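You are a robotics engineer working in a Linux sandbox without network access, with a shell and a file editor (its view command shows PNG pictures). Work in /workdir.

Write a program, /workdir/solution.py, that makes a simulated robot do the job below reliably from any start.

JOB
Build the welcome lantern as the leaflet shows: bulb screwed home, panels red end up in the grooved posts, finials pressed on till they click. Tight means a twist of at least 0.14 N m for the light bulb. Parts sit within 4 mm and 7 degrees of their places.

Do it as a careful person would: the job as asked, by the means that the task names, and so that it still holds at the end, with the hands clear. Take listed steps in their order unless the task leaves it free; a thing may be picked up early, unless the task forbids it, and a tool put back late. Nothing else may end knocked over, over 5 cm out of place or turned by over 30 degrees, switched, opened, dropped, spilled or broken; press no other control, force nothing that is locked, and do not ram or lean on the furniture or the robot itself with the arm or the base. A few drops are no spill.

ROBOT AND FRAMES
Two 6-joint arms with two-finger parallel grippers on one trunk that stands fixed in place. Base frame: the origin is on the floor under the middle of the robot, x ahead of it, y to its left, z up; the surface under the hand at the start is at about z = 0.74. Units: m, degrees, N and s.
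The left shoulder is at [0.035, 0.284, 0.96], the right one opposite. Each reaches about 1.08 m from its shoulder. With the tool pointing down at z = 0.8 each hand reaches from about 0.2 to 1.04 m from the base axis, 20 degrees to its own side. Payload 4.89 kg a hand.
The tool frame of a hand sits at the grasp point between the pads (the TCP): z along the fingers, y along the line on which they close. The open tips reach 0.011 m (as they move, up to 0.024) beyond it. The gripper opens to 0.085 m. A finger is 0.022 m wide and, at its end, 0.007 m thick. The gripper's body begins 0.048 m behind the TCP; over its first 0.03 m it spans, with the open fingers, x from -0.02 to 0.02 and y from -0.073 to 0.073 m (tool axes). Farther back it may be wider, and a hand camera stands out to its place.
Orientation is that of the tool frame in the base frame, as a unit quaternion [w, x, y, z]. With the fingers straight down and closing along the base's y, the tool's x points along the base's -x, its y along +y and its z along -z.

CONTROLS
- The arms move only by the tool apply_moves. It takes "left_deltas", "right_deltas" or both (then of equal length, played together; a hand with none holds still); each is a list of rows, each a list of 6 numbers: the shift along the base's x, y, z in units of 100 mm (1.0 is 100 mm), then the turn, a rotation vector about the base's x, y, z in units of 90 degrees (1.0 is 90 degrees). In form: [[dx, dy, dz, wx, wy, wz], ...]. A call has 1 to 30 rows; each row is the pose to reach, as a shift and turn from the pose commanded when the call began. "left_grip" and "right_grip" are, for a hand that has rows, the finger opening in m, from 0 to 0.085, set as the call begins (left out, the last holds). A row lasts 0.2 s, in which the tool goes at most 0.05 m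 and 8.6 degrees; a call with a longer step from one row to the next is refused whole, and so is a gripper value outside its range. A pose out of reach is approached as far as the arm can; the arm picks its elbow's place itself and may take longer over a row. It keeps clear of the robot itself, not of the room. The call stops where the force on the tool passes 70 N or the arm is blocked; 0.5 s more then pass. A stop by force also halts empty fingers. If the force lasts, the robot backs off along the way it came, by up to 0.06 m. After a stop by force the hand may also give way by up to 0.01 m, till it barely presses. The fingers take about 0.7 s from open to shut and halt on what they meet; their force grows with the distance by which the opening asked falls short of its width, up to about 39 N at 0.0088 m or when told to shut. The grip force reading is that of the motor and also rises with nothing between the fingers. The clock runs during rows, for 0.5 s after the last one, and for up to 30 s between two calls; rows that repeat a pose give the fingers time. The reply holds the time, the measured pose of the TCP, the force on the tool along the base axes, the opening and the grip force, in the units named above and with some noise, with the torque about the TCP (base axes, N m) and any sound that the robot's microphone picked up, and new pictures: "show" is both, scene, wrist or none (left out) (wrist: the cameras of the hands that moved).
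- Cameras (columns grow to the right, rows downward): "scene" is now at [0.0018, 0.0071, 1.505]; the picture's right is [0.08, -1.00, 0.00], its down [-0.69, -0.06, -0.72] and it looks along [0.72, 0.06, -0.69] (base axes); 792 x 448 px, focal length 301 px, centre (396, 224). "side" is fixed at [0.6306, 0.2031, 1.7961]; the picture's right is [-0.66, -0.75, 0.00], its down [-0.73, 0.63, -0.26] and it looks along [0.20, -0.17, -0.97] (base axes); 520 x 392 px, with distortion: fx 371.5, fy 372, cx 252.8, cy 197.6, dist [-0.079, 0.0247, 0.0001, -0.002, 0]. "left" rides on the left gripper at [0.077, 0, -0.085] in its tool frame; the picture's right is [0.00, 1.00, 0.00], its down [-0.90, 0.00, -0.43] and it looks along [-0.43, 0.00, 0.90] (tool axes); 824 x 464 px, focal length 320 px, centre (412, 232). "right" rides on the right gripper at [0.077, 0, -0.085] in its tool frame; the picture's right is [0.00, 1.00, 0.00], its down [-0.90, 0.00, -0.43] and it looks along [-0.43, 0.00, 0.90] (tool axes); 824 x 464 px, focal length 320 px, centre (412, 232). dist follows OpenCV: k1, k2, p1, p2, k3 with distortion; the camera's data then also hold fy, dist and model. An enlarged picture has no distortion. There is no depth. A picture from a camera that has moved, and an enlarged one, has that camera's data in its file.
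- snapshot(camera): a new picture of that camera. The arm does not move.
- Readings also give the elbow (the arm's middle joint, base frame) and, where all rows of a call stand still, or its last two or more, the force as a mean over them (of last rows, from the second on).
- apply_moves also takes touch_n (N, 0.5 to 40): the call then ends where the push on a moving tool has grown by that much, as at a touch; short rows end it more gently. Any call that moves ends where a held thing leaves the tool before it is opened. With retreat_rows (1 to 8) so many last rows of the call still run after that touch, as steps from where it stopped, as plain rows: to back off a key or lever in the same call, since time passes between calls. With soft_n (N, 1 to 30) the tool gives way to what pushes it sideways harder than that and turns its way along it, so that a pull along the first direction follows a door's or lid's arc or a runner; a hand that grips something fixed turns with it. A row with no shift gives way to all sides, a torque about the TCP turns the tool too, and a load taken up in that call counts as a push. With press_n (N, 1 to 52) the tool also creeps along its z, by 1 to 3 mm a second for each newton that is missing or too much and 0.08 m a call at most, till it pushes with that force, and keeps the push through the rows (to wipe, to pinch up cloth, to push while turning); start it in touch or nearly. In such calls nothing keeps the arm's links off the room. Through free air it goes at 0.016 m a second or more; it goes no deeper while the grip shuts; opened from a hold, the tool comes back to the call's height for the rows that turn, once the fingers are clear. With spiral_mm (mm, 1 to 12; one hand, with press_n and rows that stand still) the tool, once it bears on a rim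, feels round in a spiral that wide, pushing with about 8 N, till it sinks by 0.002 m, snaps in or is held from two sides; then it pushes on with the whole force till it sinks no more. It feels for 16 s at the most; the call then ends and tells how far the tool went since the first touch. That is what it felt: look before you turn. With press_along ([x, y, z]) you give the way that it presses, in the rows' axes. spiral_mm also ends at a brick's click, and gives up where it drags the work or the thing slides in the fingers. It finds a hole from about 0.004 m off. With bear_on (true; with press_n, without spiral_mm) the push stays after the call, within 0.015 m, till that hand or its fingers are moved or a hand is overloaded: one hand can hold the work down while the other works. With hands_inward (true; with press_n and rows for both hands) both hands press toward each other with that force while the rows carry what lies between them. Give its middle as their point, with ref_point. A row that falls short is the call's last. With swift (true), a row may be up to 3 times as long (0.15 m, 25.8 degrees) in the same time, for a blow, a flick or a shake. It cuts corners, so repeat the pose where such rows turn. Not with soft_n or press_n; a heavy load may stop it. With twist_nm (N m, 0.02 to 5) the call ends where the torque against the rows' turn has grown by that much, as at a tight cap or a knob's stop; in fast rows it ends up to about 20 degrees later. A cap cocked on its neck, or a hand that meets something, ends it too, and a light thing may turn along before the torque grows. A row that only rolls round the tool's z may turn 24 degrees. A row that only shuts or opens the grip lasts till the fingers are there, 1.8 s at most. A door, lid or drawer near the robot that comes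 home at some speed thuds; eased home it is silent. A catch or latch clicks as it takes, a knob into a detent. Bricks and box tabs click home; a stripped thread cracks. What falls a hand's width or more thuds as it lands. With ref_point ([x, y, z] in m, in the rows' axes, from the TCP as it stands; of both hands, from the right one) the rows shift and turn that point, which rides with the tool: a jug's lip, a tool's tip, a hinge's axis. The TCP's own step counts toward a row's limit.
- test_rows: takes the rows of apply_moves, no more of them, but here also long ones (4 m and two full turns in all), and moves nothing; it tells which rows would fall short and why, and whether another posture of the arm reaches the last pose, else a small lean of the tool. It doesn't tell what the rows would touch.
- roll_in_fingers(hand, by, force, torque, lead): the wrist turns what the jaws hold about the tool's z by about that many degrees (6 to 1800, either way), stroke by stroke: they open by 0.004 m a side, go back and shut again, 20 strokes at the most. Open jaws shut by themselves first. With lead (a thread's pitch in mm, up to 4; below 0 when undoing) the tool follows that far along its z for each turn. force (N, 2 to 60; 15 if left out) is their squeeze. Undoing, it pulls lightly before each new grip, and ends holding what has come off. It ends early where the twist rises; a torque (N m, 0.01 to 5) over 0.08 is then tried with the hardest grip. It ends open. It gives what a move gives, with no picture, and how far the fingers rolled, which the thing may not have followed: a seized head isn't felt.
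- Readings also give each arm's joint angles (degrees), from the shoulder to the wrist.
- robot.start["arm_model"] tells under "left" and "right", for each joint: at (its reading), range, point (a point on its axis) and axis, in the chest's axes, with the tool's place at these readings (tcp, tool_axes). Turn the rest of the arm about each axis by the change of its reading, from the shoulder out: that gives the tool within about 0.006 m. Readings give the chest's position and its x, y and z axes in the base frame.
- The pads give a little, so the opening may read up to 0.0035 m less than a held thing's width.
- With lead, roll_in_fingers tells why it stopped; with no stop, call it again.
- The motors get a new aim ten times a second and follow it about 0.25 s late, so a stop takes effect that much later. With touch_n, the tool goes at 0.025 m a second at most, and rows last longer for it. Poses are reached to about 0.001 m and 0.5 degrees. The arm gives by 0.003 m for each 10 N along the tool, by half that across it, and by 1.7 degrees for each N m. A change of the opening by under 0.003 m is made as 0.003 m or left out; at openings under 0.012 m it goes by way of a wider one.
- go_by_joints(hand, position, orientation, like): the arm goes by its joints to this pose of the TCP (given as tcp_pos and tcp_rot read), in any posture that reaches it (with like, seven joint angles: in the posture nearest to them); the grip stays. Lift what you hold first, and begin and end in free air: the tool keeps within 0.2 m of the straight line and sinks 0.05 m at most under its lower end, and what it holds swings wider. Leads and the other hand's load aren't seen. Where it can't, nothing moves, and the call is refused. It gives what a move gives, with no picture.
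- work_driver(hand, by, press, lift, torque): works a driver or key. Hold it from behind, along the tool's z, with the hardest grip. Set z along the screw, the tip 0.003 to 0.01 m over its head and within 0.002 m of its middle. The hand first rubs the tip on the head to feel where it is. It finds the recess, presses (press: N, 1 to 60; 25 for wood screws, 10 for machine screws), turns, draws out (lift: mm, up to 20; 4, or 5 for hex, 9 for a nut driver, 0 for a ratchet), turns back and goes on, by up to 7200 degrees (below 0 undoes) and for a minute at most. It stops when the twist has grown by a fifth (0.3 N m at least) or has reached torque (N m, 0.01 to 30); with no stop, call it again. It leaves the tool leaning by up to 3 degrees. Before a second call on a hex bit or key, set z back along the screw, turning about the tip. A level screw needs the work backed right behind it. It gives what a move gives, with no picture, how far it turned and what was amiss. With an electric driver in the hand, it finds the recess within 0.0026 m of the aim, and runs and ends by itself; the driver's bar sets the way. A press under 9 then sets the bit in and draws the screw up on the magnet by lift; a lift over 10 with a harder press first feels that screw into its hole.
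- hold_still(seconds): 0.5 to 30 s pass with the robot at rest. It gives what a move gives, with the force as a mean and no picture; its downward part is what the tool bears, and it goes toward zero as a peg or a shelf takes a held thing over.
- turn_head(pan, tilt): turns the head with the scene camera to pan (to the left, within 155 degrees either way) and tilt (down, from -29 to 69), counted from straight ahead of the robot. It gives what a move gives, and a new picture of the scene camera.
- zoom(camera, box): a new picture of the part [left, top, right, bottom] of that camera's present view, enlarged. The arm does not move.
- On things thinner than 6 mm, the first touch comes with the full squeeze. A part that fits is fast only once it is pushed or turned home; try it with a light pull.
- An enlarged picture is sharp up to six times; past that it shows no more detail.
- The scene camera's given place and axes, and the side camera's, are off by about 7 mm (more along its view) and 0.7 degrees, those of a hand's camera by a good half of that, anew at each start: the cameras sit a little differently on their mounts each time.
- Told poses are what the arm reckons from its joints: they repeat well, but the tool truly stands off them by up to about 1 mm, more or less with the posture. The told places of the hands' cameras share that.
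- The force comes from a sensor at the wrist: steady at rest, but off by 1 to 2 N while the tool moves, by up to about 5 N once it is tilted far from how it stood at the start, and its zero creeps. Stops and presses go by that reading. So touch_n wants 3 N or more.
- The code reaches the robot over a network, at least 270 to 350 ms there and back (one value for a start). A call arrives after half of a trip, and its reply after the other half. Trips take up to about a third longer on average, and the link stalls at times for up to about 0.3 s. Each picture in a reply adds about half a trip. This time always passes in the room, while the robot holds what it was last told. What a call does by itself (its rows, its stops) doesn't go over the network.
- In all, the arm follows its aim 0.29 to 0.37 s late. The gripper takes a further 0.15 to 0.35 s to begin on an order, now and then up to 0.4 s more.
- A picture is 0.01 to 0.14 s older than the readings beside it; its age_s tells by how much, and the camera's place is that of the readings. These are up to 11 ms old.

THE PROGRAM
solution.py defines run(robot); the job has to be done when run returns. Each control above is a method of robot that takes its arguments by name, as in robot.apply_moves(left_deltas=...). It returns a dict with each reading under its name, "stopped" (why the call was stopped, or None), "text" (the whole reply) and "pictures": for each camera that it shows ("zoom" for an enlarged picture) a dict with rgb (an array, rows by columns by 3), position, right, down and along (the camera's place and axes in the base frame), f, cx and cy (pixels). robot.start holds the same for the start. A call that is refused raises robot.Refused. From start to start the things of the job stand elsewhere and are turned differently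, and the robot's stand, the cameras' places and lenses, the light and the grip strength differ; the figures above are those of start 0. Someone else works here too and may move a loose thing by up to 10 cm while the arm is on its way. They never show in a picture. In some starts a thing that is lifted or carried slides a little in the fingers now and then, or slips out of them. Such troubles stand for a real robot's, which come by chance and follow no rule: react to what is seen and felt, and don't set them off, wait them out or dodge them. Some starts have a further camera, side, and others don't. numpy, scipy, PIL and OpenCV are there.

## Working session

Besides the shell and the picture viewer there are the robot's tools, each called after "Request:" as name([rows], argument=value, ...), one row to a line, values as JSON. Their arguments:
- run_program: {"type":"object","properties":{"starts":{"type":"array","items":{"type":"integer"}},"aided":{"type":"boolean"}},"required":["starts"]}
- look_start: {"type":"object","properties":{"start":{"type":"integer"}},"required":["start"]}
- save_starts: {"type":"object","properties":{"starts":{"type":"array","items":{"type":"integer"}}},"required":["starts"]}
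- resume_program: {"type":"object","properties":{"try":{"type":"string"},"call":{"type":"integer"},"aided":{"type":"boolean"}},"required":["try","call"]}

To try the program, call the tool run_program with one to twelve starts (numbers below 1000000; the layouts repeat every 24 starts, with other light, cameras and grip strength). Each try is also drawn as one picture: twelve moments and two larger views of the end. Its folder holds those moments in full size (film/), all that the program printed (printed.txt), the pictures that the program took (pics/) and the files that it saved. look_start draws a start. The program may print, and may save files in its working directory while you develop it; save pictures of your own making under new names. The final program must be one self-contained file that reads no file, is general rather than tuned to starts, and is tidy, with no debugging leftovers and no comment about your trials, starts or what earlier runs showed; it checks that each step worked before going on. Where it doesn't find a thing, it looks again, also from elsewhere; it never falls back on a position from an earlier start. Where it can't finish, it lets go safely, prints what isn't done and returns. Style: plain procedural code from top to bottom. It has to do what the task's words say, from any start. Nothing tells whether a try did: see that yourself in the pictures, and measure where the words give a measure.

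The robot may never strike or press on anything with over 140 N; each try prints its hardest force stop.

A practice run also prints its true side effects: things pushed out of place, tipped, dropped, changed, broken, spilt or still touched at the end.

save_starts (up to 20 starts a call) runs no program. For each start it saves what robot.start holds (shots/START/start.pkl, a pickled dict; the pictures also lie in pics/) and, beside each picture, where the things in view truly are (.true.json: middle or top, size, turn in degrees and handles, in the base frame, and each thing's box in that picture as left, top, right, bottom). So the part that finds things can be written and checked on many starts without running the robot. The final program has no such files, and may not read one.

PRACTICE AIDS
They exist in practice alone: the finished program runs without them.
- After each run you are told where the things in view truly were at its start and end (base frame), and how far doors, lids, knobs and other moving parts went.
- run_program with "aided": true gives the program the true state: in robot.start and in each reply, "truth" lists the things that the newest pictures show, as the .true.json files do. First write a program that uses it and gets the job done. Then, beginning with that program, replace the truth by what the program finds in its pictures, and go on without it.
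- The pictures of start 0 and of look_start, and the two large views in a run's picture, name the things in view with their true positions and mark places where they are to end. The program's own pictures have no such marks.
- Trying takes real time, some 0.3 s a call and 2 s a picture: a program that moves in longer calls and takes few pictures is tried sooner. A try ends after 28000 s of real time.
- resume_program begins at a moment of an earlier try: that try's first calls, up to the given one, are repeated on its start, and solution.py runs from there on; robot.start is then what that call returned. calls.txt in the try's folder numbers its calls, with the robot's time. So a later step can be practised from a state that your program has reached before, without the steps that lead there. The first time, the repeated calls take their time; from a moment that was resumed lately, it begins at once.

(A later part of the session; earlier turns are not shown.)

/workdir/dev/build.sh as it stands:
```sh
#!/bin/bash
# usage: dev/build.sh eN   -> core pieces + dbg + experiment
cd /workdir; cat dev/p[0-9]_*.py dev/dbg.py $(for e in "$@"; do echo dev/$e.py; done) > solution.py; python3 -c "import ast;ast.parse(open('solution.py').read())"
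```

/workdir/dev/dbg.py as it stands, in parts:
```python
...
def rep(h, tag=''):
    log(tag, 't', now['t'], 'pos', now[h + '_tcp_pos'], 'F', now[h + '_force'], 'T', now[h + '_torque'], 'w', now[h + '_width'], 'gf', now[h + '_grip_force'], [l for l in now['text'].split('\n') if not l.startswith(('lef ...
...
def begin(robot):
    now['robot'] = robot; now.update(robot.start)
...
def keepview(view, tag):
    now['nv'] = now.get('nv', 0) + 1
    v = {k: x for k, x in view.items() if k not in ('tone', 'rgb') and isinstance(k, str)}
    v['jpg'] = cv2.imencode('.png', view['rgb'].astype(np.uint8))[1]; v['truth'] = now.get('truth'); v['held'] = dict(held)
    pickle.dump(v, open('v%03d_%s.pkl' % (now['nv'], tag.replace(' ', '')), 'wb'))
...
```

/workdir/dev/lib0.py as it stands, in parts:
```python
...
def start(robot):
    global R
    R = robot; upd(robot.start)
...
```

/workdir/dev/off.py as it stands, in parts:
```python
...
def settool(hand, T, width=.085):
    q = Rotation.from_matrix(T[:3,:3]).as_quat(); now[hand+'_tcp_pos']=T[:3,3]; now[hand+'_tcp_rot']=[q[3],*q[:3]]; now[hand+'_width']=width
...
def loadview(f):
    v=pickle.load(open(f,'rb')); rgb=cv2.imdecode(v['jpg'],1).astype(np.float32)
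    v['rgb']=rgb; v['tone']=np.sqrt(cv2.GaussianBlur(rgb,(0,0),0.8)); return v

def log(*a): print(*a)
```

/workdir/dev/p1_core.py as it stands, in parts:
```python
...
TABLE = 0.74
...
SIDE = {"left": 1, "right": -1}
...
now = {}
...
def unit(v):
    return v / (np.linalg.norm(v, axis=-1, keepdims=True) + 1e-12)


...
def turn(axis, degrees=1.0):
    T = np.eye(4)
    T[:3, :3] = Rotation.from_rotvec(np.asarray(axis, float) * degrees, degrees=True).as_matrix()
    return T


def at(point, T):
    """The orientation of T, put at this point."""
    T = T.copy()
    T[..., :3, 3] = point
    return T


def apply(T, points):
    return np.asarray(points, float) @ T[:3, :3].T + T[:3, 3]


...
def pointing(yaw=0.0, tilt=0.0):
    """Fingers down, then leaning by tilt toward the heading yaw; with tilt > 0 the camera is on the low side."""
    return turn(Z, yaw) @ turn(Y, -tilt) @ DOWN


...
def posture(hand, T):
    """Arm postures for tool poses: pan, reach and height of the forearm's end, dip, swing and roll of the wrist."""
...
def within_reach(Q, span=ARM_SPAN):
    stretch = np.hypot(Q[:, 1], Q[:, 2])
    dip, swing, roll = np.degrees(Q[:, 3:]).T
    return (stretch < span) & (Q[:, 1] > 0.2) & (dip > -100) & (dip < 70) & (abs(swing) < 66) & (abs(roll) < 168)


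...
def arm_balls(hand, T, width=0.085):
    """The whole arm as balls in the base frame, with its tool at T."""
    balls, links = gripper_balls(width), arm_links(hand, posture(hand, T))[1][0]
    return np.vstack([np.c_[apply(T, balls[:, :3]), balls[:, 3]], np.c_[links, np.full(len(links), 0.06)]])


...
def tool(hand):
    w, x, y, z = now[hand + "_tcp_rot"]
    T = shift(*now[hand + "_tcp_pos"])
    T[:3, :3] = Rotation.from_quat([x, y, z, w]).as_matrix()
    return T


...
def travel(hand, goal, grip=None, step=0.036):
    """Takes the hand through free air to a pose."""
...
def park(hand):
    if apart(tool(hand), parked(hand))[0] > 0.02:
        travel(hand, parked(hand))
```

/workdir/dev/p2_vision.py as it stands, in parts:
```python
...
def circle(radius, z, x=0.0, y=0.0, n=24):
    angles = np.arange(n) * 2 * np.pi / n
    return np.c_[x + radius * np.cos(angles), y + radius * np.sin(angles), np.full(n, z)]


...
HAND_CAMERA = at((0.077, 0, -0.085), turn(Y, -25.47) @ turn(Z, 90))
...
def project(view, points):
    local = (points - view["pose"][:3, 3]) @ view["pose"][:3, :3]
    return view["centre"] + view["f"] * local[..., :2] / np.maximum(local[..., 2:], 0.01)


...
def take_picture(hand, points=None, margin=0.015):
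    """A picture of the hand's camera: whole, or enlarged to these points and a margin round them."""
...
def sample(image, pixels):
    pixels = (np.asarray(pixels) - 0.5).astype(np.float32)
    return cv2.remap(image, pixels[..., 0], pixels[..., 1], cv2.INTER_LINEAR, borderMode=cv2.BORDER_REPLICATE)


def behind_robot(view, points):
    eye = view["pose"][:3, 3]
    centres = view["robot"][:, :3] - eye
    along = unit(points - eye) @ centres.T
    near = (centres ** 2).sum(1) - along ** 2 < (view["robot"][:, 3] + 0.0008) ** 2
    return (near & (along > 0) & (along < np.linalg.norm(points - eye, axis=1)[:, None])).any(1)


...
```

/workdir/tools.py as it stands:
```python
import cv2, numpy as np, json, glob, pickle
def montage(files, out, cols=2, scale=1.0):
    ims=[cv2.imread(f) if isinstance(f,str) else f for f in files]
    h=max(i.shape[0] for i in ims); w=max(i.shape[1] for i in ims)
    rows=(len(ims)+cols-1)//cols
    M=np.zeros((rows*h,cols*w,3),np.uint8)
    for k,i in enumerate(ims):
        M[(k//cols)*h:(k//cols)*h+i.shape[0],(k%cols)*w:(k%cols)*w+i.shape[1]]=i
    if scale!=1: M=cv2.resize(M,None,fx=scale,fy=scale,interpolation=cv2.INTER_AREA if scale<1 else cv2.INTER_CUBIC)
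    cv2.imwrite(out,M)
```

```bash
cd /workdir
cat > dev/e12.py <<'E'
def run(robot):
    begin(robot)
    pickle.dump(robot.start['truth'], open('truth0.pkl', 'wb'))
    for h in SIDE: park(h)
    for h in SIDE:
        s = SIDE[h]
        for T in (at((0.72, 0.45 * s, 1.15), pointing()), at((0.92, 0.26 * s, 1.07), pointing(125 * s, -22) ), at((0.72, 0.1 * s, 1.15), pointing())):
            if T[0, 3] > .9: T = at((0.92, 0.26 * s, 1.07), pointing(-10 * s, 22) @ turn(Z, 140 * s))
            travel(h, T, 0.085); keepview(take_picture(h), 'survey'); rep(h)
        park(h)
E
cat > /tmp/t.py <<'E'
exec(open('/workdir/dev/off.py').read())
for h,s in SIDE.items():
    for T in (at((0.72, 0.45 * s, 1.15), pointing()), at((0.92, 0.26 * s, 1.07), pointing(-10 * s, 22) @ turn(Z, 140 * s)), at((0.72, 0.1 * s, 1.15), pointing())):
        Q=posture(h,T); C=T@HAND_CAMERA
        print(h, within_reach(Q), np.hypot(Q[0,1],Q[0,2]).round(3), np.degrees(Q[0,3:]).round(0), C[:3,3].round(2), C[:3,2].round(2))
settool('left', at((0.51,-0.0614,1.0727), pointing(0))); now['left_tcp_rot']=[0.372, -0.079, 0.924, 0.036]
settool('right', at((0.7243, -0.0623, 0.9635), pointing(20.6)))
a, b = arm_balls('left', tool('left')), arm_balls('right', tool('right'))
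D=(np.linalg.norm(a[:, None, :3] - b[None, :, :3], axis=-1) - a[:, None, 3] - b[None, :, 3])
for k in np.argsort(D.ravel())[:8]:
    i,j=divmod(k,len(b)); print(i-len(a),j-len(b),a[i].round(3),b[j].round(3),D[i,j].round(3))
E
python3 /tmp/t.py; dev/build.sh e12
```

```text
left [ True] 0.697 [ -0.  -0. -14.] [0.64 0.45 1.23] [ 0.43  0.   -0.9 ]
left [ True] 0.742 [ -22.   -3. -149.] [0.95 0.3  1.17] [-0.02 -0.28 -0.96]
left [ True] 0.757 [-0.  0. 15.] [0.64 0.1  1.23] [ 0.43  0.   -0.9 ]
right [ True] 0.697 [-0.  0. 14.] [ 0.64 -0.45  1.23] [ 0.43  0.   -0.9 ]
right [ True] 0.742 [-22.   3. 149.] [ 0.95 -0.3   1.17] [-0.02  0.28 -0.96]
right [ True] 0.757 [ -0.  -0. -15.] [ 0.64 -0.1   1.23] [ 0.43  0.   -0.9 ]
-36 -2 [ 0.501 -0.114  1.101  0.012] [ 0.61  -0.1    1.205  0.06 ] 0.08
-16 -2 [ 0.436 -0.075  1.151  0.042] [ 0.61  -0.1    1.205  0.06 ] 0.082
-28 -2 [ 0.485 -0.125  1.115  0.014] [ 0.61  -0.1    1.205  0.06 ] 0.082
-32 -2 [ 0.498 -0.13   1.105  0.009] [ 0.61  -0.1    1.205  0.06 ] 0.084
-24 -2 [ 0.47  -0.123  1.128  0.018] [ 0.61  -0.1    1.205  0.06 ] 0.085
-18 -2 [ 0.466 -0.085  1.122  0.02 ] [ 0.61  -0.1    1.205  0.06 ] 0.087
-20 -2 [ 0.466 -0.085  1.122  0.02 ] [ 0.61  -0.1    1.205  0.06 ] 0.087
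-60 -2 [ 0.508 -0.109  1.094  0.004] [ 0.61  -0.1    1.205  0.06 ] 0.088
```

Request:
run_program(starts=[24,25,26,27,28,29,30,31,32,33,34,35], aided=true)

```text
start 24: the program ran to its end; ended at 51 s after 16 calls; force stops 0; side effects: none; picture: runs/017_start24/film.png
truly, at the start (base frame, m): lantern base middle [0.751, -0.001, 0.768], turned -118.0 degrees; brass ring middle [0.634, -0.237, 0.747], turned -141.0 degrees; grooved post middle [0.871, 0.448, 0.828], turned -89.0 degrees; silk panel middle [0.863, -0.199, 0.809], turned -2.0 degrees; grooved post middle [0.872, 0.398, 0.828], turned 1.0 degrees; silk panel middle [0.861, -0.249, 0.809], turned -2.0 degrees; grooved post middle [0.873, 0.348, 0.828], turned -89.0 degrees; silk panel middle [0.859, -0.298, 0.809], turned -2.0 degrees; grooved post middle [0.874, 0.298, 0.828], turned 91.0 degrees; silk panel middle [0.857, -0.343, 0.809], turned -2.0 degrees; top frame middle [0.695, 0.281, 0.758], turned -96.0 degrees; light bulb middle [0.933, 0.158, 0.756], turned 88.0 degrees; brass finial middle [0.726, 0.149, 0.749], turned -85.0 degrees; brass finial middle [1.037, 0.008, 0.749], turned 134.0 degrees; brass finial middle [0.651, -0.135, 0.749], turned -126.0 degrees; brass finial middle [0.64, -0.329, 0.749], turned -75.0 degrees
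truly, at the end (base frame, m): lantern base middle [0.751, -0.001, 0.768], turned -118.0 degrees; brass ring middle [0.634, -0.237, 0.747], turned -141.0 degrees; grooved post middle [0.871, 0.448, 0.828], turned -89.0 degrees; silk panel middle [0.863, -0.199, 0.809], turned -2.0 degrees; grooved post middle [0.872, 0.398, 0.828], turned 1.0 degrees; silk panel middle [0.861, -0.249, 0.809], turned -2.0 degrees; grooved post middle [0.873, 0.348, 0.828], turned -89.0 degrees; silk panel middle [0.859, -0.298, 0.809], turned -2.0 degrees; grooved post middle [0.874, 0.298, 0.828], turned 91.0 degrees; silk panel middle [0.857, -0.343, 0.809], turned -2.0 degrees; top frame middle [0.695, 0.281, 0.758], turned -96.0 degrees; light bulb middle [0.933, 0.158, 0.756], turned 88.0 degrees; brass finial middle [0.726, 0.149, 0.749], turned -85.0 degrees; brass finial middle [1.037, 0.008, 0.749], turned 134.0 degrees; brass finial middle [0.651, -0.135, 0.749], turned -126.0 degrees; brass finial middle [0.64, -0.329, 0.749], turned -75.0 degrees

start 25: the program ran to its end; ended at 51 s after 16 calls; force stops 0; side effects: none; picture: runs/017_start25/film.png
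truly, at the start (base frame, m): lantern base middle [0.868, 0.058, 0.768], turned -9.0 degrees; brass ring middle [0.676, 0.11, 0.747], turned 85.0 degrees; grooved post middle [0.952, 0.393, 0.828], turned -114.0 degrees; silk panel middle [0.894, -0.173, 0.809], turned 9.0 degrees; grooved post middle [0.932, 0.347, 0.828], turned -24.0 degrees; silk panel middle [0.902, -0.223, 0.809], turned 9.0 degrees; grooved post middle [0.912, 0.301, 0.828], turned -114.0 degrees; silk panel middle [0.909, -0.272, 0.809], turned 9.0 degrees; grooved post middle [0.891, 0.255, 0.828], turned 66.0 degrees; silk panel middle [0.916, -0.316, 0.809], turned 9.0 degrees; top frame middle [0.713, 0.255, 0.758], turned -84.0 degrees; light bulb middle [0.718, -0.021, 0.756], turned -147.0 degrees; brass finial middle [0.758, -0.218, 0.749], turned -74.0 degrees; brass finial middle [0.611, -0.099, 0.749], turned 18.0 degrees; brass finial middle [0.616, -0.236, 0.752], turned -110.0 degrees; brass finial middle [0.778, -0.279, 0.749], turned 76.0 degrees
truly, at the end (base frame, m): lantern base middle [0.868, 0.058, 0.768], turned -9.0 degrees; brass ring middle [0.676, 0.11, 0.747], turned 85.0 degrees; grooved post middle [0.952, 0.393, 0.828], turned -114.0 degrees; silk panel middle [0.894, -0.173, 0.809], turned 9.0 degrees; grooved post middle [0.932, 0.347, 0.828], turned -24.0 degrees; silk panel middle [0.902, -0.223, 0.809], turned 9.0 degrees; grooved post middle [0.912, 0.301, 0.828], turned -114.0 degrees; silk panel middle [0.909, -0.272, 0.809], turned 9.0 degrees; grooved post middle [0.891, 0.255, 0.828], turned 66.0 degrees; silk panel middle [0.916, -0.316, 0.809], turned 9.0 degrees; top frame middle [0.713, 0.255, 0.758], turned -84.0 degrees; light bulb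 middle [0.718, -0.021, 0.756], turned -147.0 degrees; brass finial middle [0.758, -0.218, 0.749], turned -74.0 degrees; brass finial middle [0.611, -0.099, 0.749], turned 18.0 degrees; brass finial middle [0.616, -0.236, 0.752], turned -110.0 degrees; brass finial middle [0.778, -0.279, 0.749], turned 76.0 degrees

start 26: the program ran to its end; ended at 52 s after 16 calls; force stops 0; side effects: none; picture: runs/017_start26/film.png
truly, at the start (base frame, m): lantern base middle [0.849, 0.062, 0.768], turned -171.0 degrees; brass ring middle [0.825, 0.29, 0.747], turned 91.0 degrees; grooved post middle [0.926, 0.452, 0.828], turned -93.0 degrees; silk panel middle [0.853, -0.148, 0.809], turned 1.0 degrees; grooved post middle [0.923, 0.402, 0.828], turned -3.0 degrees; silk panel middle [0.855, -0.198, 0.809], turned 1.0 degrees; grooved post middle [0.921, 0.352, 0.828], turned -93.0 degrees; silk panel middle [0.856, -0.248, 0.809], turned 1.0 degrees; grooved post middle [0.918, 0.302, 0.828], turned 87.0 degrees; silk panel middle [0.857, -0.293, 0.809], turned 1.0 degrees; top frame middle [0.703, 0.362, 0.758], turned -87.0 degrees; light bulb middle [0.755, 0.238, 0.756], turned 44.0 degrees; brass finial middle [0.789, -0.076, 0.749], turned 0.0 degrees; brass finial middle [0.97, -0.059, 0.749], turned 3.0 degrees; brass finial middle [0.667, -0.207, 0.752], turned -73.0 degrees; brass finial middle [0.752, -0.222, 0.749], turned 58.0 degrees
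truly, at the end (base frame, m): lantern base middle [0.849, 0.062, 0.768], turned -171.0 degrees; brass ring middle [0.825, 0.29, 0.747], turned 91.0 degrees; grooved post middle [0.926, 0.452, 0.828], turned -93.0 degrees; silk panel middle [0.853, -0.148, 0.809], turned 1.0 degrees; grooved post middle [0.923, 0.402, 0.828], turned -3.0 degrees; silk panel middle [0.855, -0.198, 0.809], turned 1.0 degrees; grooved post middle [0.921, 0.352, 0.828], turned -93.0 degrees; silk panel middle [0.856, -0.248, 0.809], turned 1.0 degrees; grooved post middle [0.918, 0.302, 0.828], turned 87.0 degrees; silk panel middle [0.857, -0.293, 0.809], turned 1.0 degrees; top frame middle [0.703, 0.362, 0.758], turned -87.0 degrees; light bulb middle [0.755, 0.238, 0.756], turned 44.0 degrees; brass finial middle [0.789, -0.076, 0.749], turned 0.0 degrees; brass finial middle [0.97, -0.059, 0.749], turned 3.0 degrees; brass finial middle [0.667, -0.207, 0.752], turned -73.0 degrees; brass finial middle [0.752, -0.222, 0.749], turned 58.0 degrees

start 27: the program ran to its end; ended at 51 s after 16 calls; force stops 0; side effects: none; picture: runs/017_start27/film.png
truly, at the start (base frame, m): lantern base middle [0.839, 0.019, 0.768], turned 170.0 degrees; brass ring middle [0.706, -0.079, 0.747], turned -104.0 degrees; grooved post middle [0.878, 0.36, 0.828], turned -87.0 degrees; silk panel middle [0.93, -0.25, 0.809], turned 8.0 degrees; grooved post middle [0.881, 0.31, 0.828], turned 3.0 degrees; silk panel middle [0.937, -0.299, 0.809], turned 8.0 degrees; grooved post middle [0.884, 0.26, 0.828], turned -87.0 degrees; silk panel middle [0.944, -0.349, 0.809], turned 8.0 degrees; grooved post middle [0.886, 0.211, 0.828], turned 93.0 degrees; silk panel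 middle [0.95, -0.393, 0.809], turned 8.0 degrees; top frame middle [0.724, 0.235, 0.758], turned -104.0 degrees; light bulb middle [0.966, 0.157, 0.756], turned -159.0 degrees; brass finial middle [0.868, -0.123, 0.749], turned 61.0 degrees; brass finial middle [0.998, -0.129, 0.749], turned 3.0 degrees; brass finial middle [0.696, -0.213, 0.752], turned -90.0 degrees; brass finial middle [0.67, -0.395, 0.749], turned -37.0 degrees
truly, at the end (base frame, m): lantern base middle [0.839, 0.019, 0.768], turned 170.0 degrees; brass ring middle [0.706, -0.079, 0.747], turned -104.0 degrees; grooved post middle [0.878, 0.36, 0.828], turned -87.0 degrees; silk panel middle [0.93, -0.25, 0.809], turned 8.0 degrees; grooved post middle [0.881, 0.31, 0.828], turned 3.0 degrees; silk panel middle [0.937, -0.299, 0.809], turned 8.0 degrees; grooved post middle [0.884, 0.26, 0.828], turned -87.0 degrees; silk panel middle [0.944, -0.349, 0.809], turned 8.0 degrees; grooved post middle [0.886, 0.211, 0.828], turned 93.0 degrees; silk panel middle [0.95, -0.393, 0.809], turned 8.0 degrees; top frame middle [0.724, 0.235, 0.758], turned -104.0 degrees; light bulb middle [0.966, 0.157, 0.756], turned -159.0 degrees; brass finial middle [0.868, -0.123, 0.749], turned 61.0 degrees; brass finial middle [0.998, -0.129, 0.749], turned 3.0 degrees; brass finial middle [0.696, -0.213, 0.752], turned -90.0 degrees; brass finial middle [0.67, -0.395, 0.749], turned -37.0 degrees

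start 28: the program ran to its end; ended at 52 s after 16 calls; force stops 0; side effects: none; picture: runs/017_start28/film.png
truly, at the start (base frame, m): lantern base middle [0.814, -0.089, 0.768], turned -73.0 degrees; brass ring middle [0.677, -0.294, 0.747], turned 33.0 degrees; grooved post middle [0.862, 0.286, 0.828], turned -90.0 degrees; silk panel middle [0.943, -0.307, 0.809], turned -22.0 degrees; grooved post middle [0.862, 0.236, 0.828], turned 0.0 degrees; silk panel middle [0.924, -0.354, 0.809], turned -22.0 degrees; grooved post middle [0.862, 0.186, 0.828], turned -90.0 degrees; silk panel middle [0.905, -0.4, 0.809], turned -22.0 degrees; grooved post middle [0.862, 0.136, 0.828], turned 90.0 degrees; silk panel middle [0.888, -0.441, 0.809], turned -22.0 degrees; top frame middle [0.672, 0.142, 0.758], turned -95.0 degrees; light bulb middle [0.981, 0.132, 0.756], turned -16.0 degrees; brass finial middle [0.745, -0.231, 0.749], turned -61.0 degrees; brass finial middle [0.666, -0.068, 0.749], turned -42.0 degrees; brass finial middle [0.69, -0.236, 0.752], turned -91.0 degrees; brass finial middle [0.632, -0.448, 0.749], turned 174.0 degrees
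truly, at the end (base frame, m): lantern base middle [0.814, -0.089, 0.768], turned -73.0 degrees; brass ring middle [0.677, -0.294, 0.747], turned 33.0 degrees; grooved post middle [0.862, 0.286, 0.828], turned -90.0 degrees; silk panel middle [0.943, -0.307, 0.809], turned -22.0 degrees; grooved post middle [0.862, 0.236, 0.828], turned 0.0 degrees; silk panel middle [0.924, -0.354, 0.809], turned -22.0 degrees; grooved post middle [0.862, 0.186, 0.828], turned -90.0 degrees; silk panel middle [0.905, -0.4, 0.809], turned -22.0 degrees; grooved post middle [0.862, 0.136, 0.828], turned 90.0 degrees; silk panel middle [0.888, -0.441, 0.809], turned -22.0 degrees; top frame middle [0.672, 0.142, 0.758], turned -95.0 degrees; light bulb middle [0.981, 0.132, 0.756], turned -16.0 degrees; brass finial middle [0.745, -0.231, 0.749], turned -61.0 degrees; brass finial middle [0.666, -0.068, 0.749], turned -42.0 degrees; brass finial middle [0.69, -0.236, 0.752], turned -91.0 degrees; brass finial middle [0.632, -0.448, 0.749], turned 174.0 degrees

start 29: the program ran to its end; ended at 52 s after 16 calls; force stops 0; side effects: none; picture: runs/017_start29/film.png
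truly, at the start (base frame, m): lantern base middle [0.718, 0.118, 0.768], turned -84.0 degrees; brass ring middle [0.607, 0.375, 0.747], turned 5.0 degrees; grooved post middle [0.904, 0.436, 0.828], turned -84.0 degrees; silk panel middle [0.889, -0.069, 0.809], turned -12.0 degrees; grooved post middle [0.91, 0.386, 0.828], turned 6.0 degrees; silk panel middle [0.878, -0.118, 0.809], turned -12.0 degrees; grooved post middle [0.915, 0.336, 0.828], turned -84.0 degrees; silk panel middle [0.868, -0.167, 0.809], turned -12.0 degrees; grooved post middle [0.92, 0.286, 0.828], turned 96.0 degrees; silk panel middle [0.858, -0.21, 0.809], turned -12.0 degrees; top frame middle [0.759, 0.327, 0.758], turned -76.0 degrees; light bulb middle [0.889, 0.059, 0.756], turned -43.0 degrees; brass finial middle [0.904, 0.162, 0.749], turned -101.0 degrees; brass finial middle [0.99, 0.132, 0.749], turned -75.0 degrees; brass finial middle [0.674, -0.041, 0.749], turned 157.0 degrees; brass finial middle [0.783, -0.32, 0.749], turned -10.0 degrees
truly, at the end (base frame, m): lantern base middle [0.718, 0.118, 0.768], turned -84.0 degrees; brass ring middle [0.607, 0.375, 0.747], turned 5.0 degrees; grooved post middle [0.904, 0.436, 0.828], turned -84.0 degrees; silk panel middle [0.889, -0.069, 0.809], turned -12.0 degrees; grooved post middle [0.91, 0.386, 0.828], turned 6.0 degrees; silk panel middle [0.878, -0.118, 0.809], turned -12.0 degrees; grooved post middle [0.915, 0.336, 0.828], turned -84.0 degrees; silk panel middle [0.868, -0.167, 0.809], turned -12.0 degrees; grooved post middle [0.92, 0.286, 0.828], turned 96.0 degrees; silk panel middle [0.858, -0.21, 0.809], turned -12.0 degrees; top frame middle [0.759, 0.327, 0.758], turned -76.0 degrees; light bulb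 middle [0.889, 0.059, 0.756], turned -43.0 degrees; brass finial middle [0.904, 0.162, 0.749], turned -101.0 degrees; brass finial middle [0.99, 0.132, 0.749], turned -75.0 degrees; brass finial middle [0.674, -0.041, 0.749], turned 157.0 degrees; brass finial middle [0.783, -0.32, 0.749], turned -10.0 degrees

start 30: the program ran to its end; ended at 46 s after 15 calls; force stops 0; side effects: none; picture: runs/017_start30/film.png
truly, at the start (base frame, m): lantern base middle [0.893, -0.014, 0.768], turned 148.0 degrees; brass ring middle [0.734, -0.095, 0.747], turned -12.0 degrees; grooved post middle [0.908, 0.452, 0.828], turned -96.0 degrees; silk panel middle [0.944, -0.213, 0.809], turned -40.0 degrees; grooved post middle [0.903, 0.402, 0.828], turned -6.0 degrees; silk panel middle [0.912, -0.251, 0.809], turned -40.0 degrees; grooved post middle [0.898, 0.353, 0.828], turned -96.0 degrees; silk panel middle [0.88, -0.29, 0.809], turned -40.0 degrees; grooved post middle [0.892, 0.303, 0.828], turned 84.0 degrees; silk panel middle [0.851, -0.324, 0.809], turned -40.0 degrees; top frame middle [0.725, 0.21, 0.758], turned -88.0 degrees; light bulb middle [0.956, 0.275, 0.762], turned 15.0 degrees; brass finial middle [0.702, 0.053, 0.749], turned 68.0 degrees; brass finial middle [0.611, -0.005, 0.749], turned -63.0 degrees; brass finial middle [0.642, -0.249, 0.752], turned -62.0 degrees; brass finial middle [0.712, -0.396, 0.749], turned -155.0 degrees
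truly, at the end (base frame, m): lantern base middle [0.893, -0.014, 0.768], turned 148.0 degrees; brass ring middle [0.734, -0.095, 0.747], turned -12.0 degrees; grooved post middle [0.908, 0.452, 0.828], turned -96.0 degrees; silk panel middle [0.944, -0.213, 0.809], turned -40.0 degrees; grooved post middle [0.903, 0.402, 0.828], turned -6.0 degrees; silk panel middle [0.912, -0.251, 0.809], turned -40.0 degrees; grooved post middle [0.898, 0.353, 0.828], turned -96.0 degrees; silk panel middle [0.88, -0.29, 0.809], turned -40.0 degrees; grooved post middle [0.892, 0.303, 0.828], turned 84.0 degrees; silk panel middle [0.851, -0.324, 0.809], turned -40.0 degrees; top frame middle [0.725, 0.21, 0.758], turned -88.0 degrees; light bulb middle [0.956, 0.275, 0.762], turned 15.0 degrees; brass finial middle [0.702, 0.053, 0.749], turned 68.0 degrees; brass finial middle [0.611, -0.005, 0.749], turned -63.0 degrees; brass finial middle [0.642, -0.249, 0.752], turned -62.0 degrees; brass finial middle [0.712, -0.396, 0.749], turned -155.0 degrees

start 31: the program ran to its end; ended at 53 s after 16 calls; force stops 0; side effects: none; picture: runs/017_start31/film.png
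truly, at the start (base frame, m): lantern base middle [0.814, -0.089, 0.768], turned 111.0 degrees; brass ring middle [0.682, -0.231, 0.747], turned 75.0 degrees; grooved post middle [0.959, 0.327, 0.828], turned -94.0 degrees; silk panel middle [0.924, -0.28, 0.809], turned -13.0 degrees; grooved post middle [0.955, 0.277, 0.828], turned -4.0 degrees; silk panel middle [0.913, -0.328, 0.809], turned -13.0 degrees; grooved post middle [0.952, 0.227, 0.828], turned -94.0 degrees; silk panel middle [0.902, -0.377, 0.809], turned -13.0 degrees; grooved post middle [0.948, 0.177, 0.828], turned 86.0 degrees; silk panel middle [0.891, -0.42, 0.809], turned -13.0 degrees; top frame middle [0.691, 0.229, 0.758], turned -63.0 degrees; light bulb middle [0.67, 0.056, 0.756], turned -57.0 degrees; brass finial middle [0.775, -0.221, 0.749], turned 123.0 degrees; brass finial middle [0.955, -0.035, 0.749], turned 165.0 degrees; brass finial middle [0.621, -0.216, 0.752], turned -59.0 degrees; brass finial middle [0.748, -0.357, 0.749], turned 0.0 degrees
truly, at the end (base frame, m): lantern base middle [0.814, -0.089, 0.768], turned 111.0 degrees; brass ring middle [0.682, -0.231, 0.747], turned 75.0 degrees; grooved post middle [0.959, 0.327, 0.828], turned -94.0 degrees; silk panel middle [0.924, -0.28, 0.809], turned -13.0 degrees; grooved post middle [0.955, 0.277, 0.828], turned -4.0 degrees; silk panel middle [0.913, -0.328, 0.809], turned -13.0 degrees; grooved post middle [0.952, 0.227, 0.828], turned -94.0 degrees; silk panel middle [0.902, -0.377, 0.809], turned -13.0 degrees; grooved post middle [0.948, 0.177, 0.828], turned 86.0 degrees; silk panel middle [0.891, -0.42, 0.809], turned -13.0 degrees; top frame middle [0.691, 0.229, 0.758], turned -63.0 degrees;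 light bulb middle [0.67, 0.056, 0.756], turned -57.0 degrees; brass finial middle [0.775, -0.221, 0.749], turned 123.0 degrees; brass finial middle [0.955, -0.035, 0.749], turned 165.0 degrees; brass finial middle [0.621, -0.216, 0.752], turned -59.0 degrees; brass finial middle [0.748, -0.357, 0.749], turned 0.0 degrees

start 32: the program ran to its end; ended at 52 s after 16 calls; force stops 0; side effects: none; picture: runs/017_start32/film.png
truly, at the start (base frame, m): lantern base middle [0.874, 0.068, 0.768], turned -100.0 degrees; brass ring middle [0.845, -0.127, 0.747], turned -66.0 degrees; grooved post middle [0.907, 0.423, 0.828], turned -85.0 degrees; silk panel middle [0.888, -0.232, 0.809], turned 17.0 degrees; grooved post middle [0.912, 0.373, 0.828], turned 5.0 degrees; silk panel middle [0.902, -0.28, 0.809], turned 17.0 degrees; grooved post middle [0.916, 0.323, 0.828], turned -85.0 degrees; silk panel middle [0.917, -0.328, 0.809], turned 17.0 degrees; grooved post middle [0.921, 0.273, 0.828], turned 95.0 degrees; silk panel middle [0.93, -0.37, 0.809], turned 17.0 degrees; top frame middle [0.692, 0.278, 0.758], turned -117.0 degrees; light bulb middle [0.679, 0.105, 0.756], turned 20.0 degrees; brass finial middle [0.766, -0.159, 0.749], turned -25.0 degrees; brass finial middle [0.646, -0.041, 0.749], turned 47.0 degrees; brass finial middle [0.778, -0.253, 0.749], turned -11.0 degrees; brass finial middle [0.788, -0.406, 0.749], turned -74.0 degrees
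truly, at the end (base frame, m): lantern base middle [0.874, 0.068, 0.768], turned -100.0 degrees; brass ring middle [0.845, -0.127, 0.747], turned -66.0 degrees; grooved post middle [0.907, 0.423, 0.828], turned -85.0 degrees; silk panel middle [0.888, -0.232, 0.809], turned 17.0 degrees; grooved post middle [0.912, 0.373, 0.828], turned 5.0 degrees; silk panel middle [0.902, -0.28, 0.809], turned 17.0 degrees; grooved post middle [0.916, 0.323, 0.828], turned -85.0 degrees; silk panel middle [0.917, -0.328, 0.809], turned 17.0 degrees; grooved post middle [0.921, 0.273, 0.828], turned 95.0 degrees; silk panel middle [0.93, -0.37, 0.809], turned 17.0 degrees; top frame middle [0.692, 0.278, 0.758], turned -117.0 degrees; light bulb middle [0.679, 0.105, 0.756], turned 20.0 degrees; brass finial middle [0.766, -0.159, 0.749], turned -25.0 degrees; brass finial middle [0.646, -0.041, 0.749], turned 47.0 degrees; brass finial middle [0.778, -0.253, 0.749], turned -11.0 degrees; brass finial middle [0.788, -0.406, 0.749], turned -74.0 degrees

start 33: the program ran to its end; ended at 53 s after 16 calls; force stops 0; side effects: none; picture: runs/017_start33/film.png
truly, at the start (base frame, m): lantern base middle [0.844, -0.065, 0.768], turned -102.0 degrees; brass ring middle [0.635, -0.26, 0.747], turned -80.0 degrees; grooved post middle [0.88, 0.35, 0.828], turned -92.0 degrees; silk panel middle [0.863, -0.263, 0.809], turned 0.0 degrees; grooved post middle [0.878, 0.3, 0.828], turned -2.0 degrees; silk panel middle [0.864, -0.313, 0.809], turned 0.0 degrees; grooved post middle [0.876, 0.25, 0.828], turned -92.0 degrees; silk panel middle [0.864, -0.363, 0.809], turned 0.0 degrees; grooved post middle [0.874, 0.2, 0.828], turned 88.0 degrees;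 silk panel middle [0.864, -0.407, 0.809], turned 0.0 degrees; top frame middle [0.702, 0.204, 0.758], turned -106.0 degrees; light bulb middle [1.003, 0.096, 0.756], turned 78.0 degrees; brass finial middle [0.928, -0.183, 0.749], turned 84.0 degrees; brass finial middle [0.7, -0.13, 0.749], turned -161.0 degrees; brass finial middle [0.705, -0.345, 0.749], turned -165.0 degrees; brass finial middle [0.748, -0.389, 0.749], turned -100.0 degrees
truly, at the end (base frame, m): lantern base middle [0.844, -0.065, 0.768], turned -102.0 degrees; brass ring middle [0.635, -0.26, 0.747], turned -80.0 degrees; grooved post middle [0.88, 0.35, 0.828], turned -92.0 degrees; silk panel middle [0.863, -0.263, 0.809], turned 0.0 degrees; grooved post middle [0.878, 0.3, 0.828], turned -2.0 degrees; silk panel middle [0.864, -0.313, 0.809], turned 0.0 degrees; grooved post middle [0.876, 0.25, 0.828], turned -92.0 degrees; silk panel middle [0.864, -0.363, 0.809], turned 0.0 degrees; grooved post middle [0.874, 0.2, 0.828], turned 88.0 degrees; silk panel middle [0.864, -0.407, 0.809], turned 0.0 degrees; top frame middle [0.702, 0.204, 0.758], turned -106.0 degrees; light bulb middle [1.003, 0.096, 0.756], turned 78.0 degrees; brass finial middle [0.928, -0.183, 0.749], turned 84.0 degrees; brass finial middle [0.7, -0.13, 0.749], turned -161.0 degrees; brass finial middle [0.705, -0.345, 0.749], turned -165.0 degrees; brass finial middle [0.748, -0.389, 0.749], turned -100.0 degrees

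start 34: the program ran to its end; ended at 52 s after 16 calls; force stops 0; side effects: none; picture: runs/017_start34/film.png
truly, at the start (base frame, m): lantern base middle [0.809, -0.04, 0.768], turned 32.0 degrees; brass ring middle [0.787, -0.195, 0.747], turned -36.0 degrees; grooved post middle [0.89, 0.315, 0.828], turned -83.0 degrees; silk panel middle [0.899, -0.292, 0.809], turned -1.0 degrees; grooved post middle [0.897, 0.266, 0.828], turned 7.0 degrees; silk panel middle [0.898, -0.342, 0.809], turned -1.0 degrees; grooved post middle [0.903, 0.216, 0.828], turned -83.0 degrees; silk panel middle [0.897, -0.392, 0.809], turned -1.0 degrees; grooved post middle [0.909, 0.167, 0.828], turned 97.0 degrees; silk panel middle [0.896, -0.436, 0.809], turned -1.0 degrees; top frame middle [0.695, 0.172, 0.758], turned -98.0 degrees; light bulb middle [0.988, 0.041, 0.756], turned 79.0 degrees; brass finial middle [0.667, -0.014, 0.749], turned 76.0 degrees; brass finial middle [0.704, -0.229, 0.749], turned 139.0 degrees; brass finial middle [0.678, -0.292, 0.749], turned 38.0 degrees; brass finial middle [0.723, -0.508, 0.749], turned -94.0 degrees
truly, at the end (base frame, m): lantern base middle [0.809, -0.04, 0.768], turned 32.0 degrees; brass ring middle [0.787, -0.195, 0.747], turned -36.0 degrees; grooved post middle [0.89, 0.315, 0.828], turned -83.0 degrees; silk panel middle [0.899, -0.292, 0.809], turned -1.0 degrees; grooved post middle [0.897, 0.266, 0.828], turned 7.0 degrees; silk panel middle [0.898, -0.342, 0.809], turned -1.0 degrees; grooved post middle [0.903, 0.216, 0.828], turned -83.0 degrees; silk panel middle [0.897, -0.392, 0.809], turned -1.0 degrees; grooved post middle [0.909, 0.167, 0.828], turned 97.0 degrees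; silk panel middle [0.896, -0.436, 0.809], turned -1.0 degrees; top frame middle [0.695, 0.172, 0.758], turned -98.0 degrees; light bulb middle [0.988, 0.041, 0.756], turned 79.0 degrees; brass finial middle [0.667, -0.014, 0.749], turned 76.0 degrees; brass finial middle [0.704, -0.229, 0.749], turned 139.0 degrees; brass finial middle [0.678, -0.292, 0.749], turned 38.0 degrees; brass finial middle [0.723, -0.508, 0.749], turned -94.0 degrees

start 35: the program ran to its end; ended at 52 s after 16 calls; force stops 0; side effects: none; picture: runs/017_start35/film.png
truly, at the start (base frame, m): lantern base middle [0.859, 0.147, 0.768], turned -151.0 degrees; brass ring middle [0.896, -0.006, 0.747], turned 103.0 degrees; grooved post middle [0.925, 0.523, 0.828], turned -107.0 degrees; silk panel middle [0.874, -0.098, 0.809], turned -4.0 degrees; grooved post middle [0.91, 0.475, 0.828], turned -17.0 degrees; silk panel middle [0.871, -0.148, 0.809], turned -4.0 degrees; grooved post middle [0.895, 0.428, 0.828], turned -107.0 degrees; silk panel middle [0.867, -0.198, 0.809], turned -4.0 degrees; grooved post middle [0.88, 0.38, 0.828], turned 73.0 degrees; silk panel middle [0.864, -0.242, 0.809], turned -4.0 degrees; top frame middle [0.708, 0.419, 0.758], turned -67.0 degrees; light bulb middle [0.669, 0.203, 0.756], turned -124.0 degrees; brass finial middle [0.606, 0.004, 0.749], turned 151.0 degrees; brass finial middle [0.715, 0.035, 0.749], turned -53.0 degrees; brass finial middle [0.705, -0.139, 0.749], turned 178.0 degrees; brass finial middle [1.006, -0.302, 0.749], turned -112.0 degrees
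truly, at the end (base frame, m): lantern base middle [0.859, 0.147, 0.768], turned -151.0 degrees; brass ring middle [0.896, -0.006, 0.747], turned 103.0 degrees; grooved post middle [0.925, 0.523, 0.828], turned -107.0 degrees; silk panel middle [0.874, -0.098, 0.809], turned -4.0 degrees; grooved post middle [0.91, 0.475, 0.828], turned -17.0 degrees; silk panel middle [0.871, -0.148, 0.809], turned -4.0 degrees; grooved post middle [0.895, 0.428, 0.828], turned -107.0 degrees; silk panel middle [0.867, -0.198, 0.809], turned -4.0 degrees; grooved post middle [0.88, 0.38, 0.828], turned 73.0 degrees; silk panel middle [0.864, -0.242, 0.809], turned -4.0 degrees; top frame middle [0.708, 0.419, 0.758], turned -67.0 degrees; light bulb middle [0.669, 0.203, 0.756], turned -124.0 degrees; brass finial middle [0.606, 0.004, 0.749], turned 151.0 degrees; brass finial middle [0.715, 0.035, 0.749], turned -53.0 degrees; brass finial middle [0.705, -0.139, 0.749], turned 178.0 degrees; brass finial middle [1.006, -0.302, 0.749], turned -112.0 degrees
```

```bash
cd /workdir && cat > /tmp/t.py <<'E'
exec(open('/workdir/dev/off.py').read())
ims=[]
for s in (24,30):
    for f in sorted(glob.glob(f'runs/017_start{s}/v*.pkl')): ims.append(loadview(f)['rgb'][...,::-1].astype(np.uint8))
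montage(ims,'pics/m.png',3,0.75)
for s in range(24,36):
    vs=[loadview(f) for f in sorted(glob.glob(f'runs/017_start{s}/v*.pkl'))]
    print(s,[np.median(v['rgb'][100:300].reshape(-1,3),0).astype(int).tolist() for v in vs])
E
python3 /tmp/t.py
```

```text
24 [[213, 212, 215], [207, 210, 198], [211, 213, 202], [183, 183, 171], [183, 185, 174], [189, 190, 179]]
25 [[208, 197, 190], [211, 203, 182], [198, 190, 169], [202, 186, 159], [192, 179, 157], [210, 195, 171]]
26 [[166, 163, 162], [203, 202, 191], [181, 180, 169], [200, 194, 168], [218, 216, 199], [217, 213, 195]]
27 [[190, 198, 200], [224, 218, 200], [232, 226, 209], [198, 190, 171], [184, 176, 159], [175, 168, 152]]
28 [[192, 194, 197], [206, 199, 184], [214, 207, 190], [227, 222, 206], [226, 222, 207], [209, 204, 190]]
29 [[187, 186, 185], [179, 179, 169], [186, 185, 175], [160, 139, 118], [213, 208, 195], [192, 186, 173]]
30 [[203, 198, 200], [191, 185, 175], [217, 210, 198], [207, 202, 186], [189, 186, 172], [184, 180, 167]]
31 [[193, 188, 186], [207, 204, 188], [201, 198, 181], [172, 164, 147], [183, 175, 158], [195, 187, 170]]
32 [[193, 194, 201], [184, 187, 180], [177, 180, 173], [198, 187, 168], [196, 187, 171], [191, 182, 166]]
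33 [[160, 166, 179], [175, 174, 166], [193, 192, 183], [202, 195, 181], [202, 196, 181], [214, 207, 193]]
34 [[168, 175, 184], [209, 205, 196], [193, 189, 180], [215, 211, 196], [227, 224, 211], [216, 213, 200]]
35 [[199, 179, 165], [194, 175, 151], [189, 171, 149], [184, 159, 126], [200, 194, 174], [209, 202, 180]]
```

View /workdir/pics/m.png

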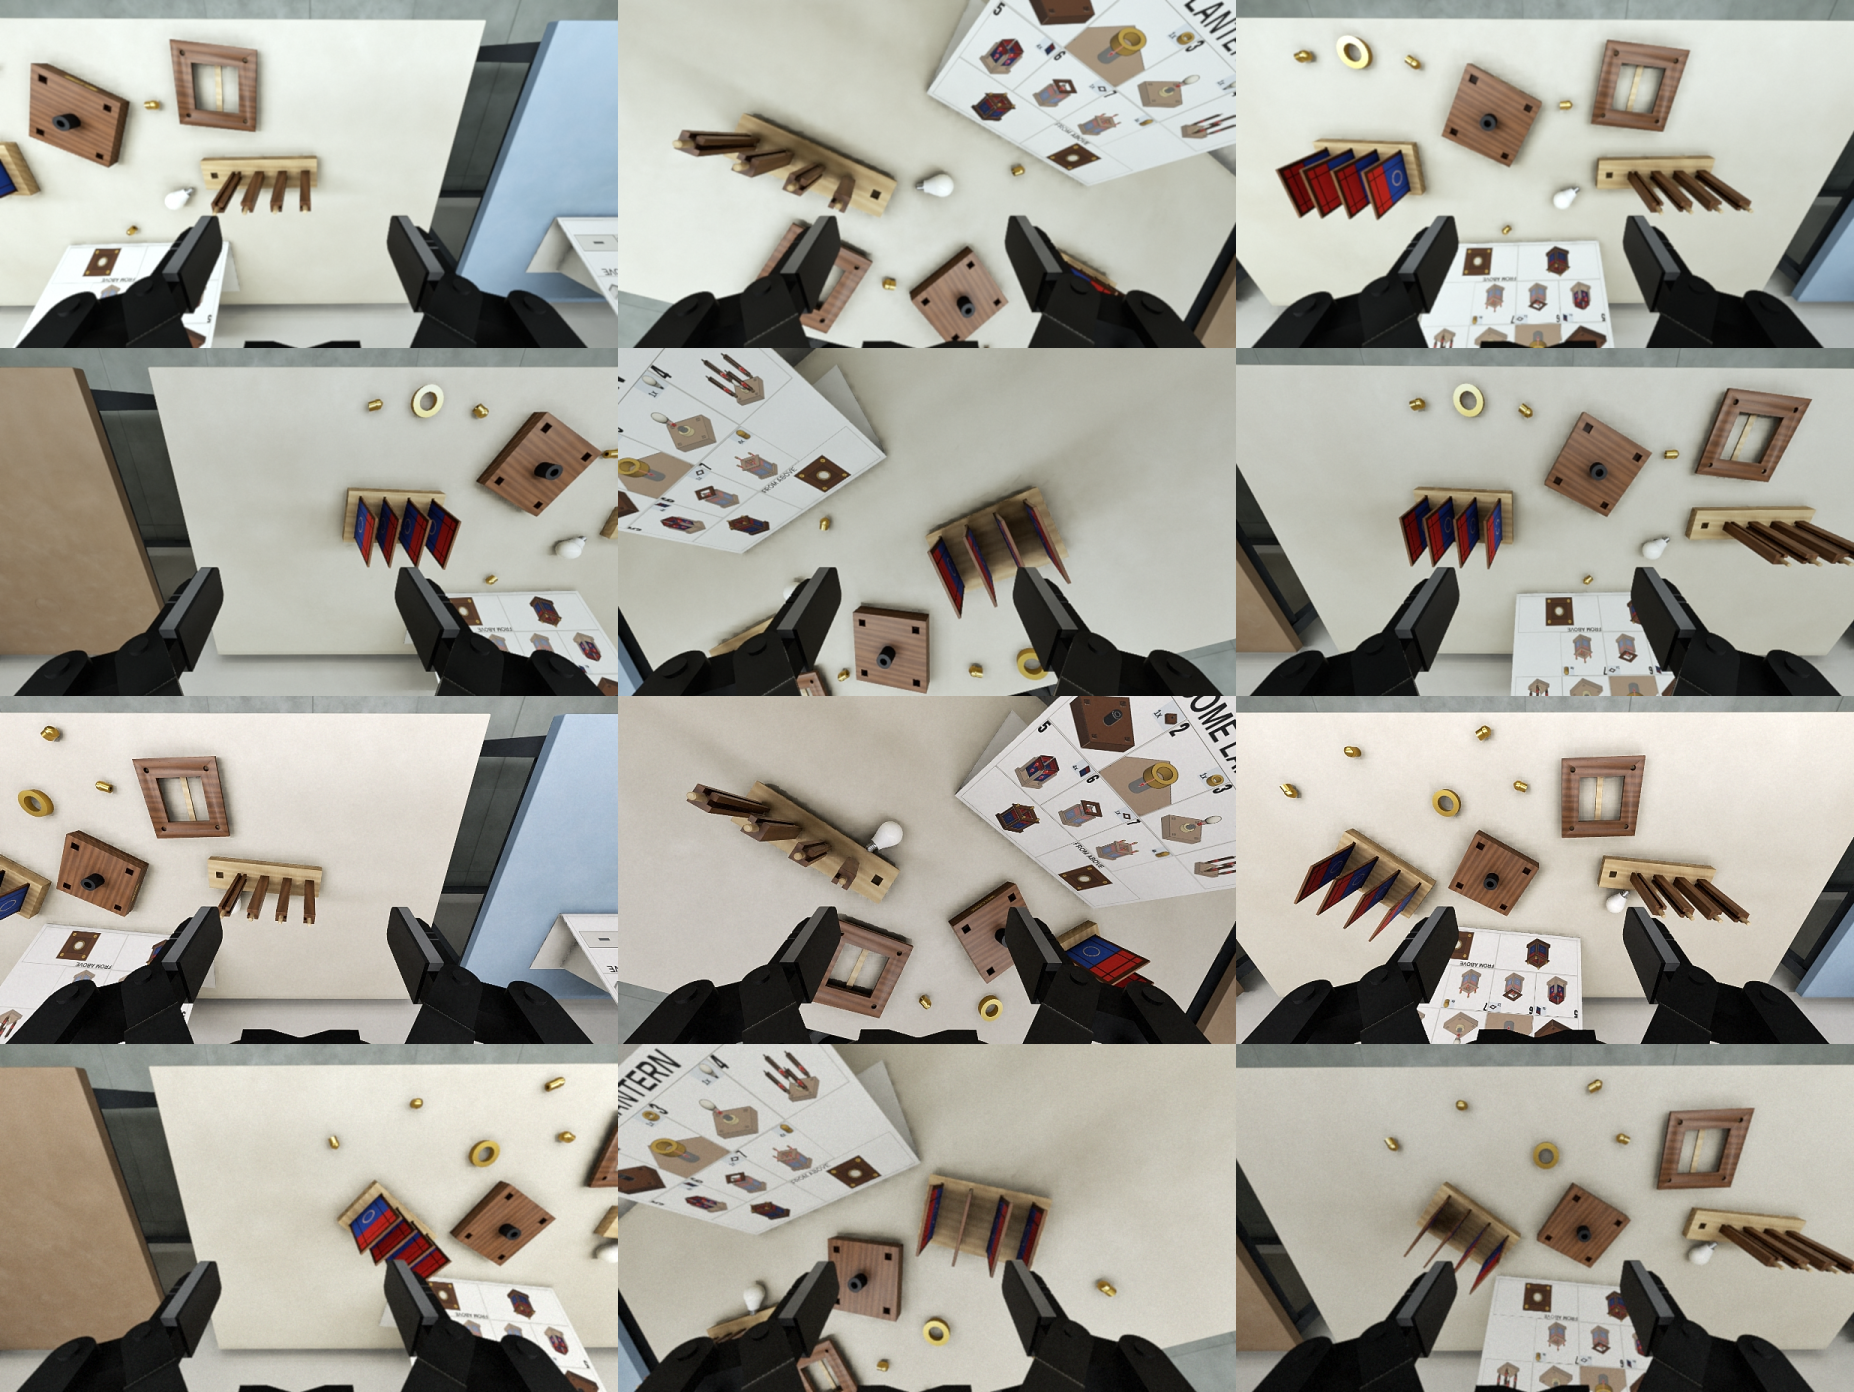

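```bash
cd /workdir && cat >> dev/off.py <<'E'
def survey_data(s, run='017'):
    vs=[loadview(f) for f in sorted(glob.glob(f'/workdir/runs/{run}_start{s}/v*survey.pkl'))][:6]
    seen=[]
    for t in sum((v['truth'] for v in vs), []):
        if not any(q['name']==t['name'] and np.linalg.norm(np.subtract(q['centre'],t['centre']))<.01 for q in seen): seen.append(t)
    return vs, seen
E
cat > /tmp/t.py <<'E'
exec(open('/workdir/dev/off.py').read())
import collections
S=collections.defaultdict(list)
rng=np.random.default_rng(0)
for s in range(24,36):
    vs,tr=survey_data(s)
    for v in vs:
        g=np.array([(x,y,TABLE) for x in np.arange(.62,1.0,.02) for y in np.arange(-.55,.56,.02)])
        px=project(v,g); ok=((px>0)&(px<v['size'])).all(1)&~behind_robot(v,g)
        lg=np.log(cv2.GaussianBlur(v['rgb'],(0,0),.8)+8)
        c=sample(lg,px[None,ok])[0]; t=np.median(c,0); lg=lg-t
        def add(k,P):
            P=np.array(P,float).reshape(-1,3); px=project(v,P); ok=((px>0)&(px<v['size'])).all(1)&~behind_robot(v,P)
            if ok.any(): S[k]+=list(sample(lg,px[None,ok])[0])
        add('table',g[rng.choice(len(g),40)])
        for q in tr:
            k=q['name'].split()[-1]; T=at(q['centre'],turn(Z,q['yaw']))
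            if k=='base': add(k,apply(T,circle(.04,0.002)))
            if k=='frame': add(k,apply(T,[(.058,0,0),(0,.058,0),(-.058,0,0),(0,-.058,0),(.058,.03,0),(0.03,.058,0)]))
            if k=='ring': add(k,apply(T,circle(.021,.007)))
            if k=='post': add(k,apply(T,[(0,0,z) for z in (-.03,0,.03,.05)]))
            if k=='panel': add('red',apply(T,[(x,0,.035) for x in (-.015,0,.015)]));add('blue',apply(T,[(x,0,-.03) for x in (-.015,0,.015)]))
            if k=='finial': add(k,apply(T,circle(.003,0,n=4)))
            if k=='bulb': add(k,apply(T,circle(.005,0.005,n=6)))
        P=np.array([q['centre'] for q in tr if 'post' in q['name']]); P=P[np.argsort(P[:,1])]; d=unit(P[-1]-P[0]); n=np.cross(d,Z)
        if len(P)==4: add('rack',[(P[0]-.05*d+a*n+b*d)*[1,1,0]+.762*Z for a in (-.022,.022) for b in (-.01,0,.01)])
import matplotlib; matplotlib.use('Agg'); import matplotlib.pyplot as plt
f,ax=plt.subplots(1,2,figsize=(17,8))
for k,c in zip(['table','base','frame','post','ring','finial','bulb','red','blue','rack'],['gray','brown','pink','k','orange','y','c','r','b','g']):
    A=np.array(S[k]); A=A[rng.choice(len(A),min(len(A),700),replace=False)]
    ax[0].scatter(A[:,0]-A[:,1],A[:,1]-A[:,2],s=3,c=c,label=k); ax[1].scatter(A[:,1]-A[:,2],A[:,1],s=3,c=c)
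ax[0].legend(); ax[0].set_xlim(-.5,1.6); ax[0].grid(); ax[1].grid(); plt.tight_layout(); plt.savefig('pics/m.png',dpi=85)
E
python3 /tmp/t.py 2>&1 | tail -3
```

```text
    import matplotlib; matplotlib.use('Agg'); import matplotlib.pyplot as plt
    ^^^^^^^^^^^^^^^^^
ModuleNotFoundError: No module named 'matplotlib'
```

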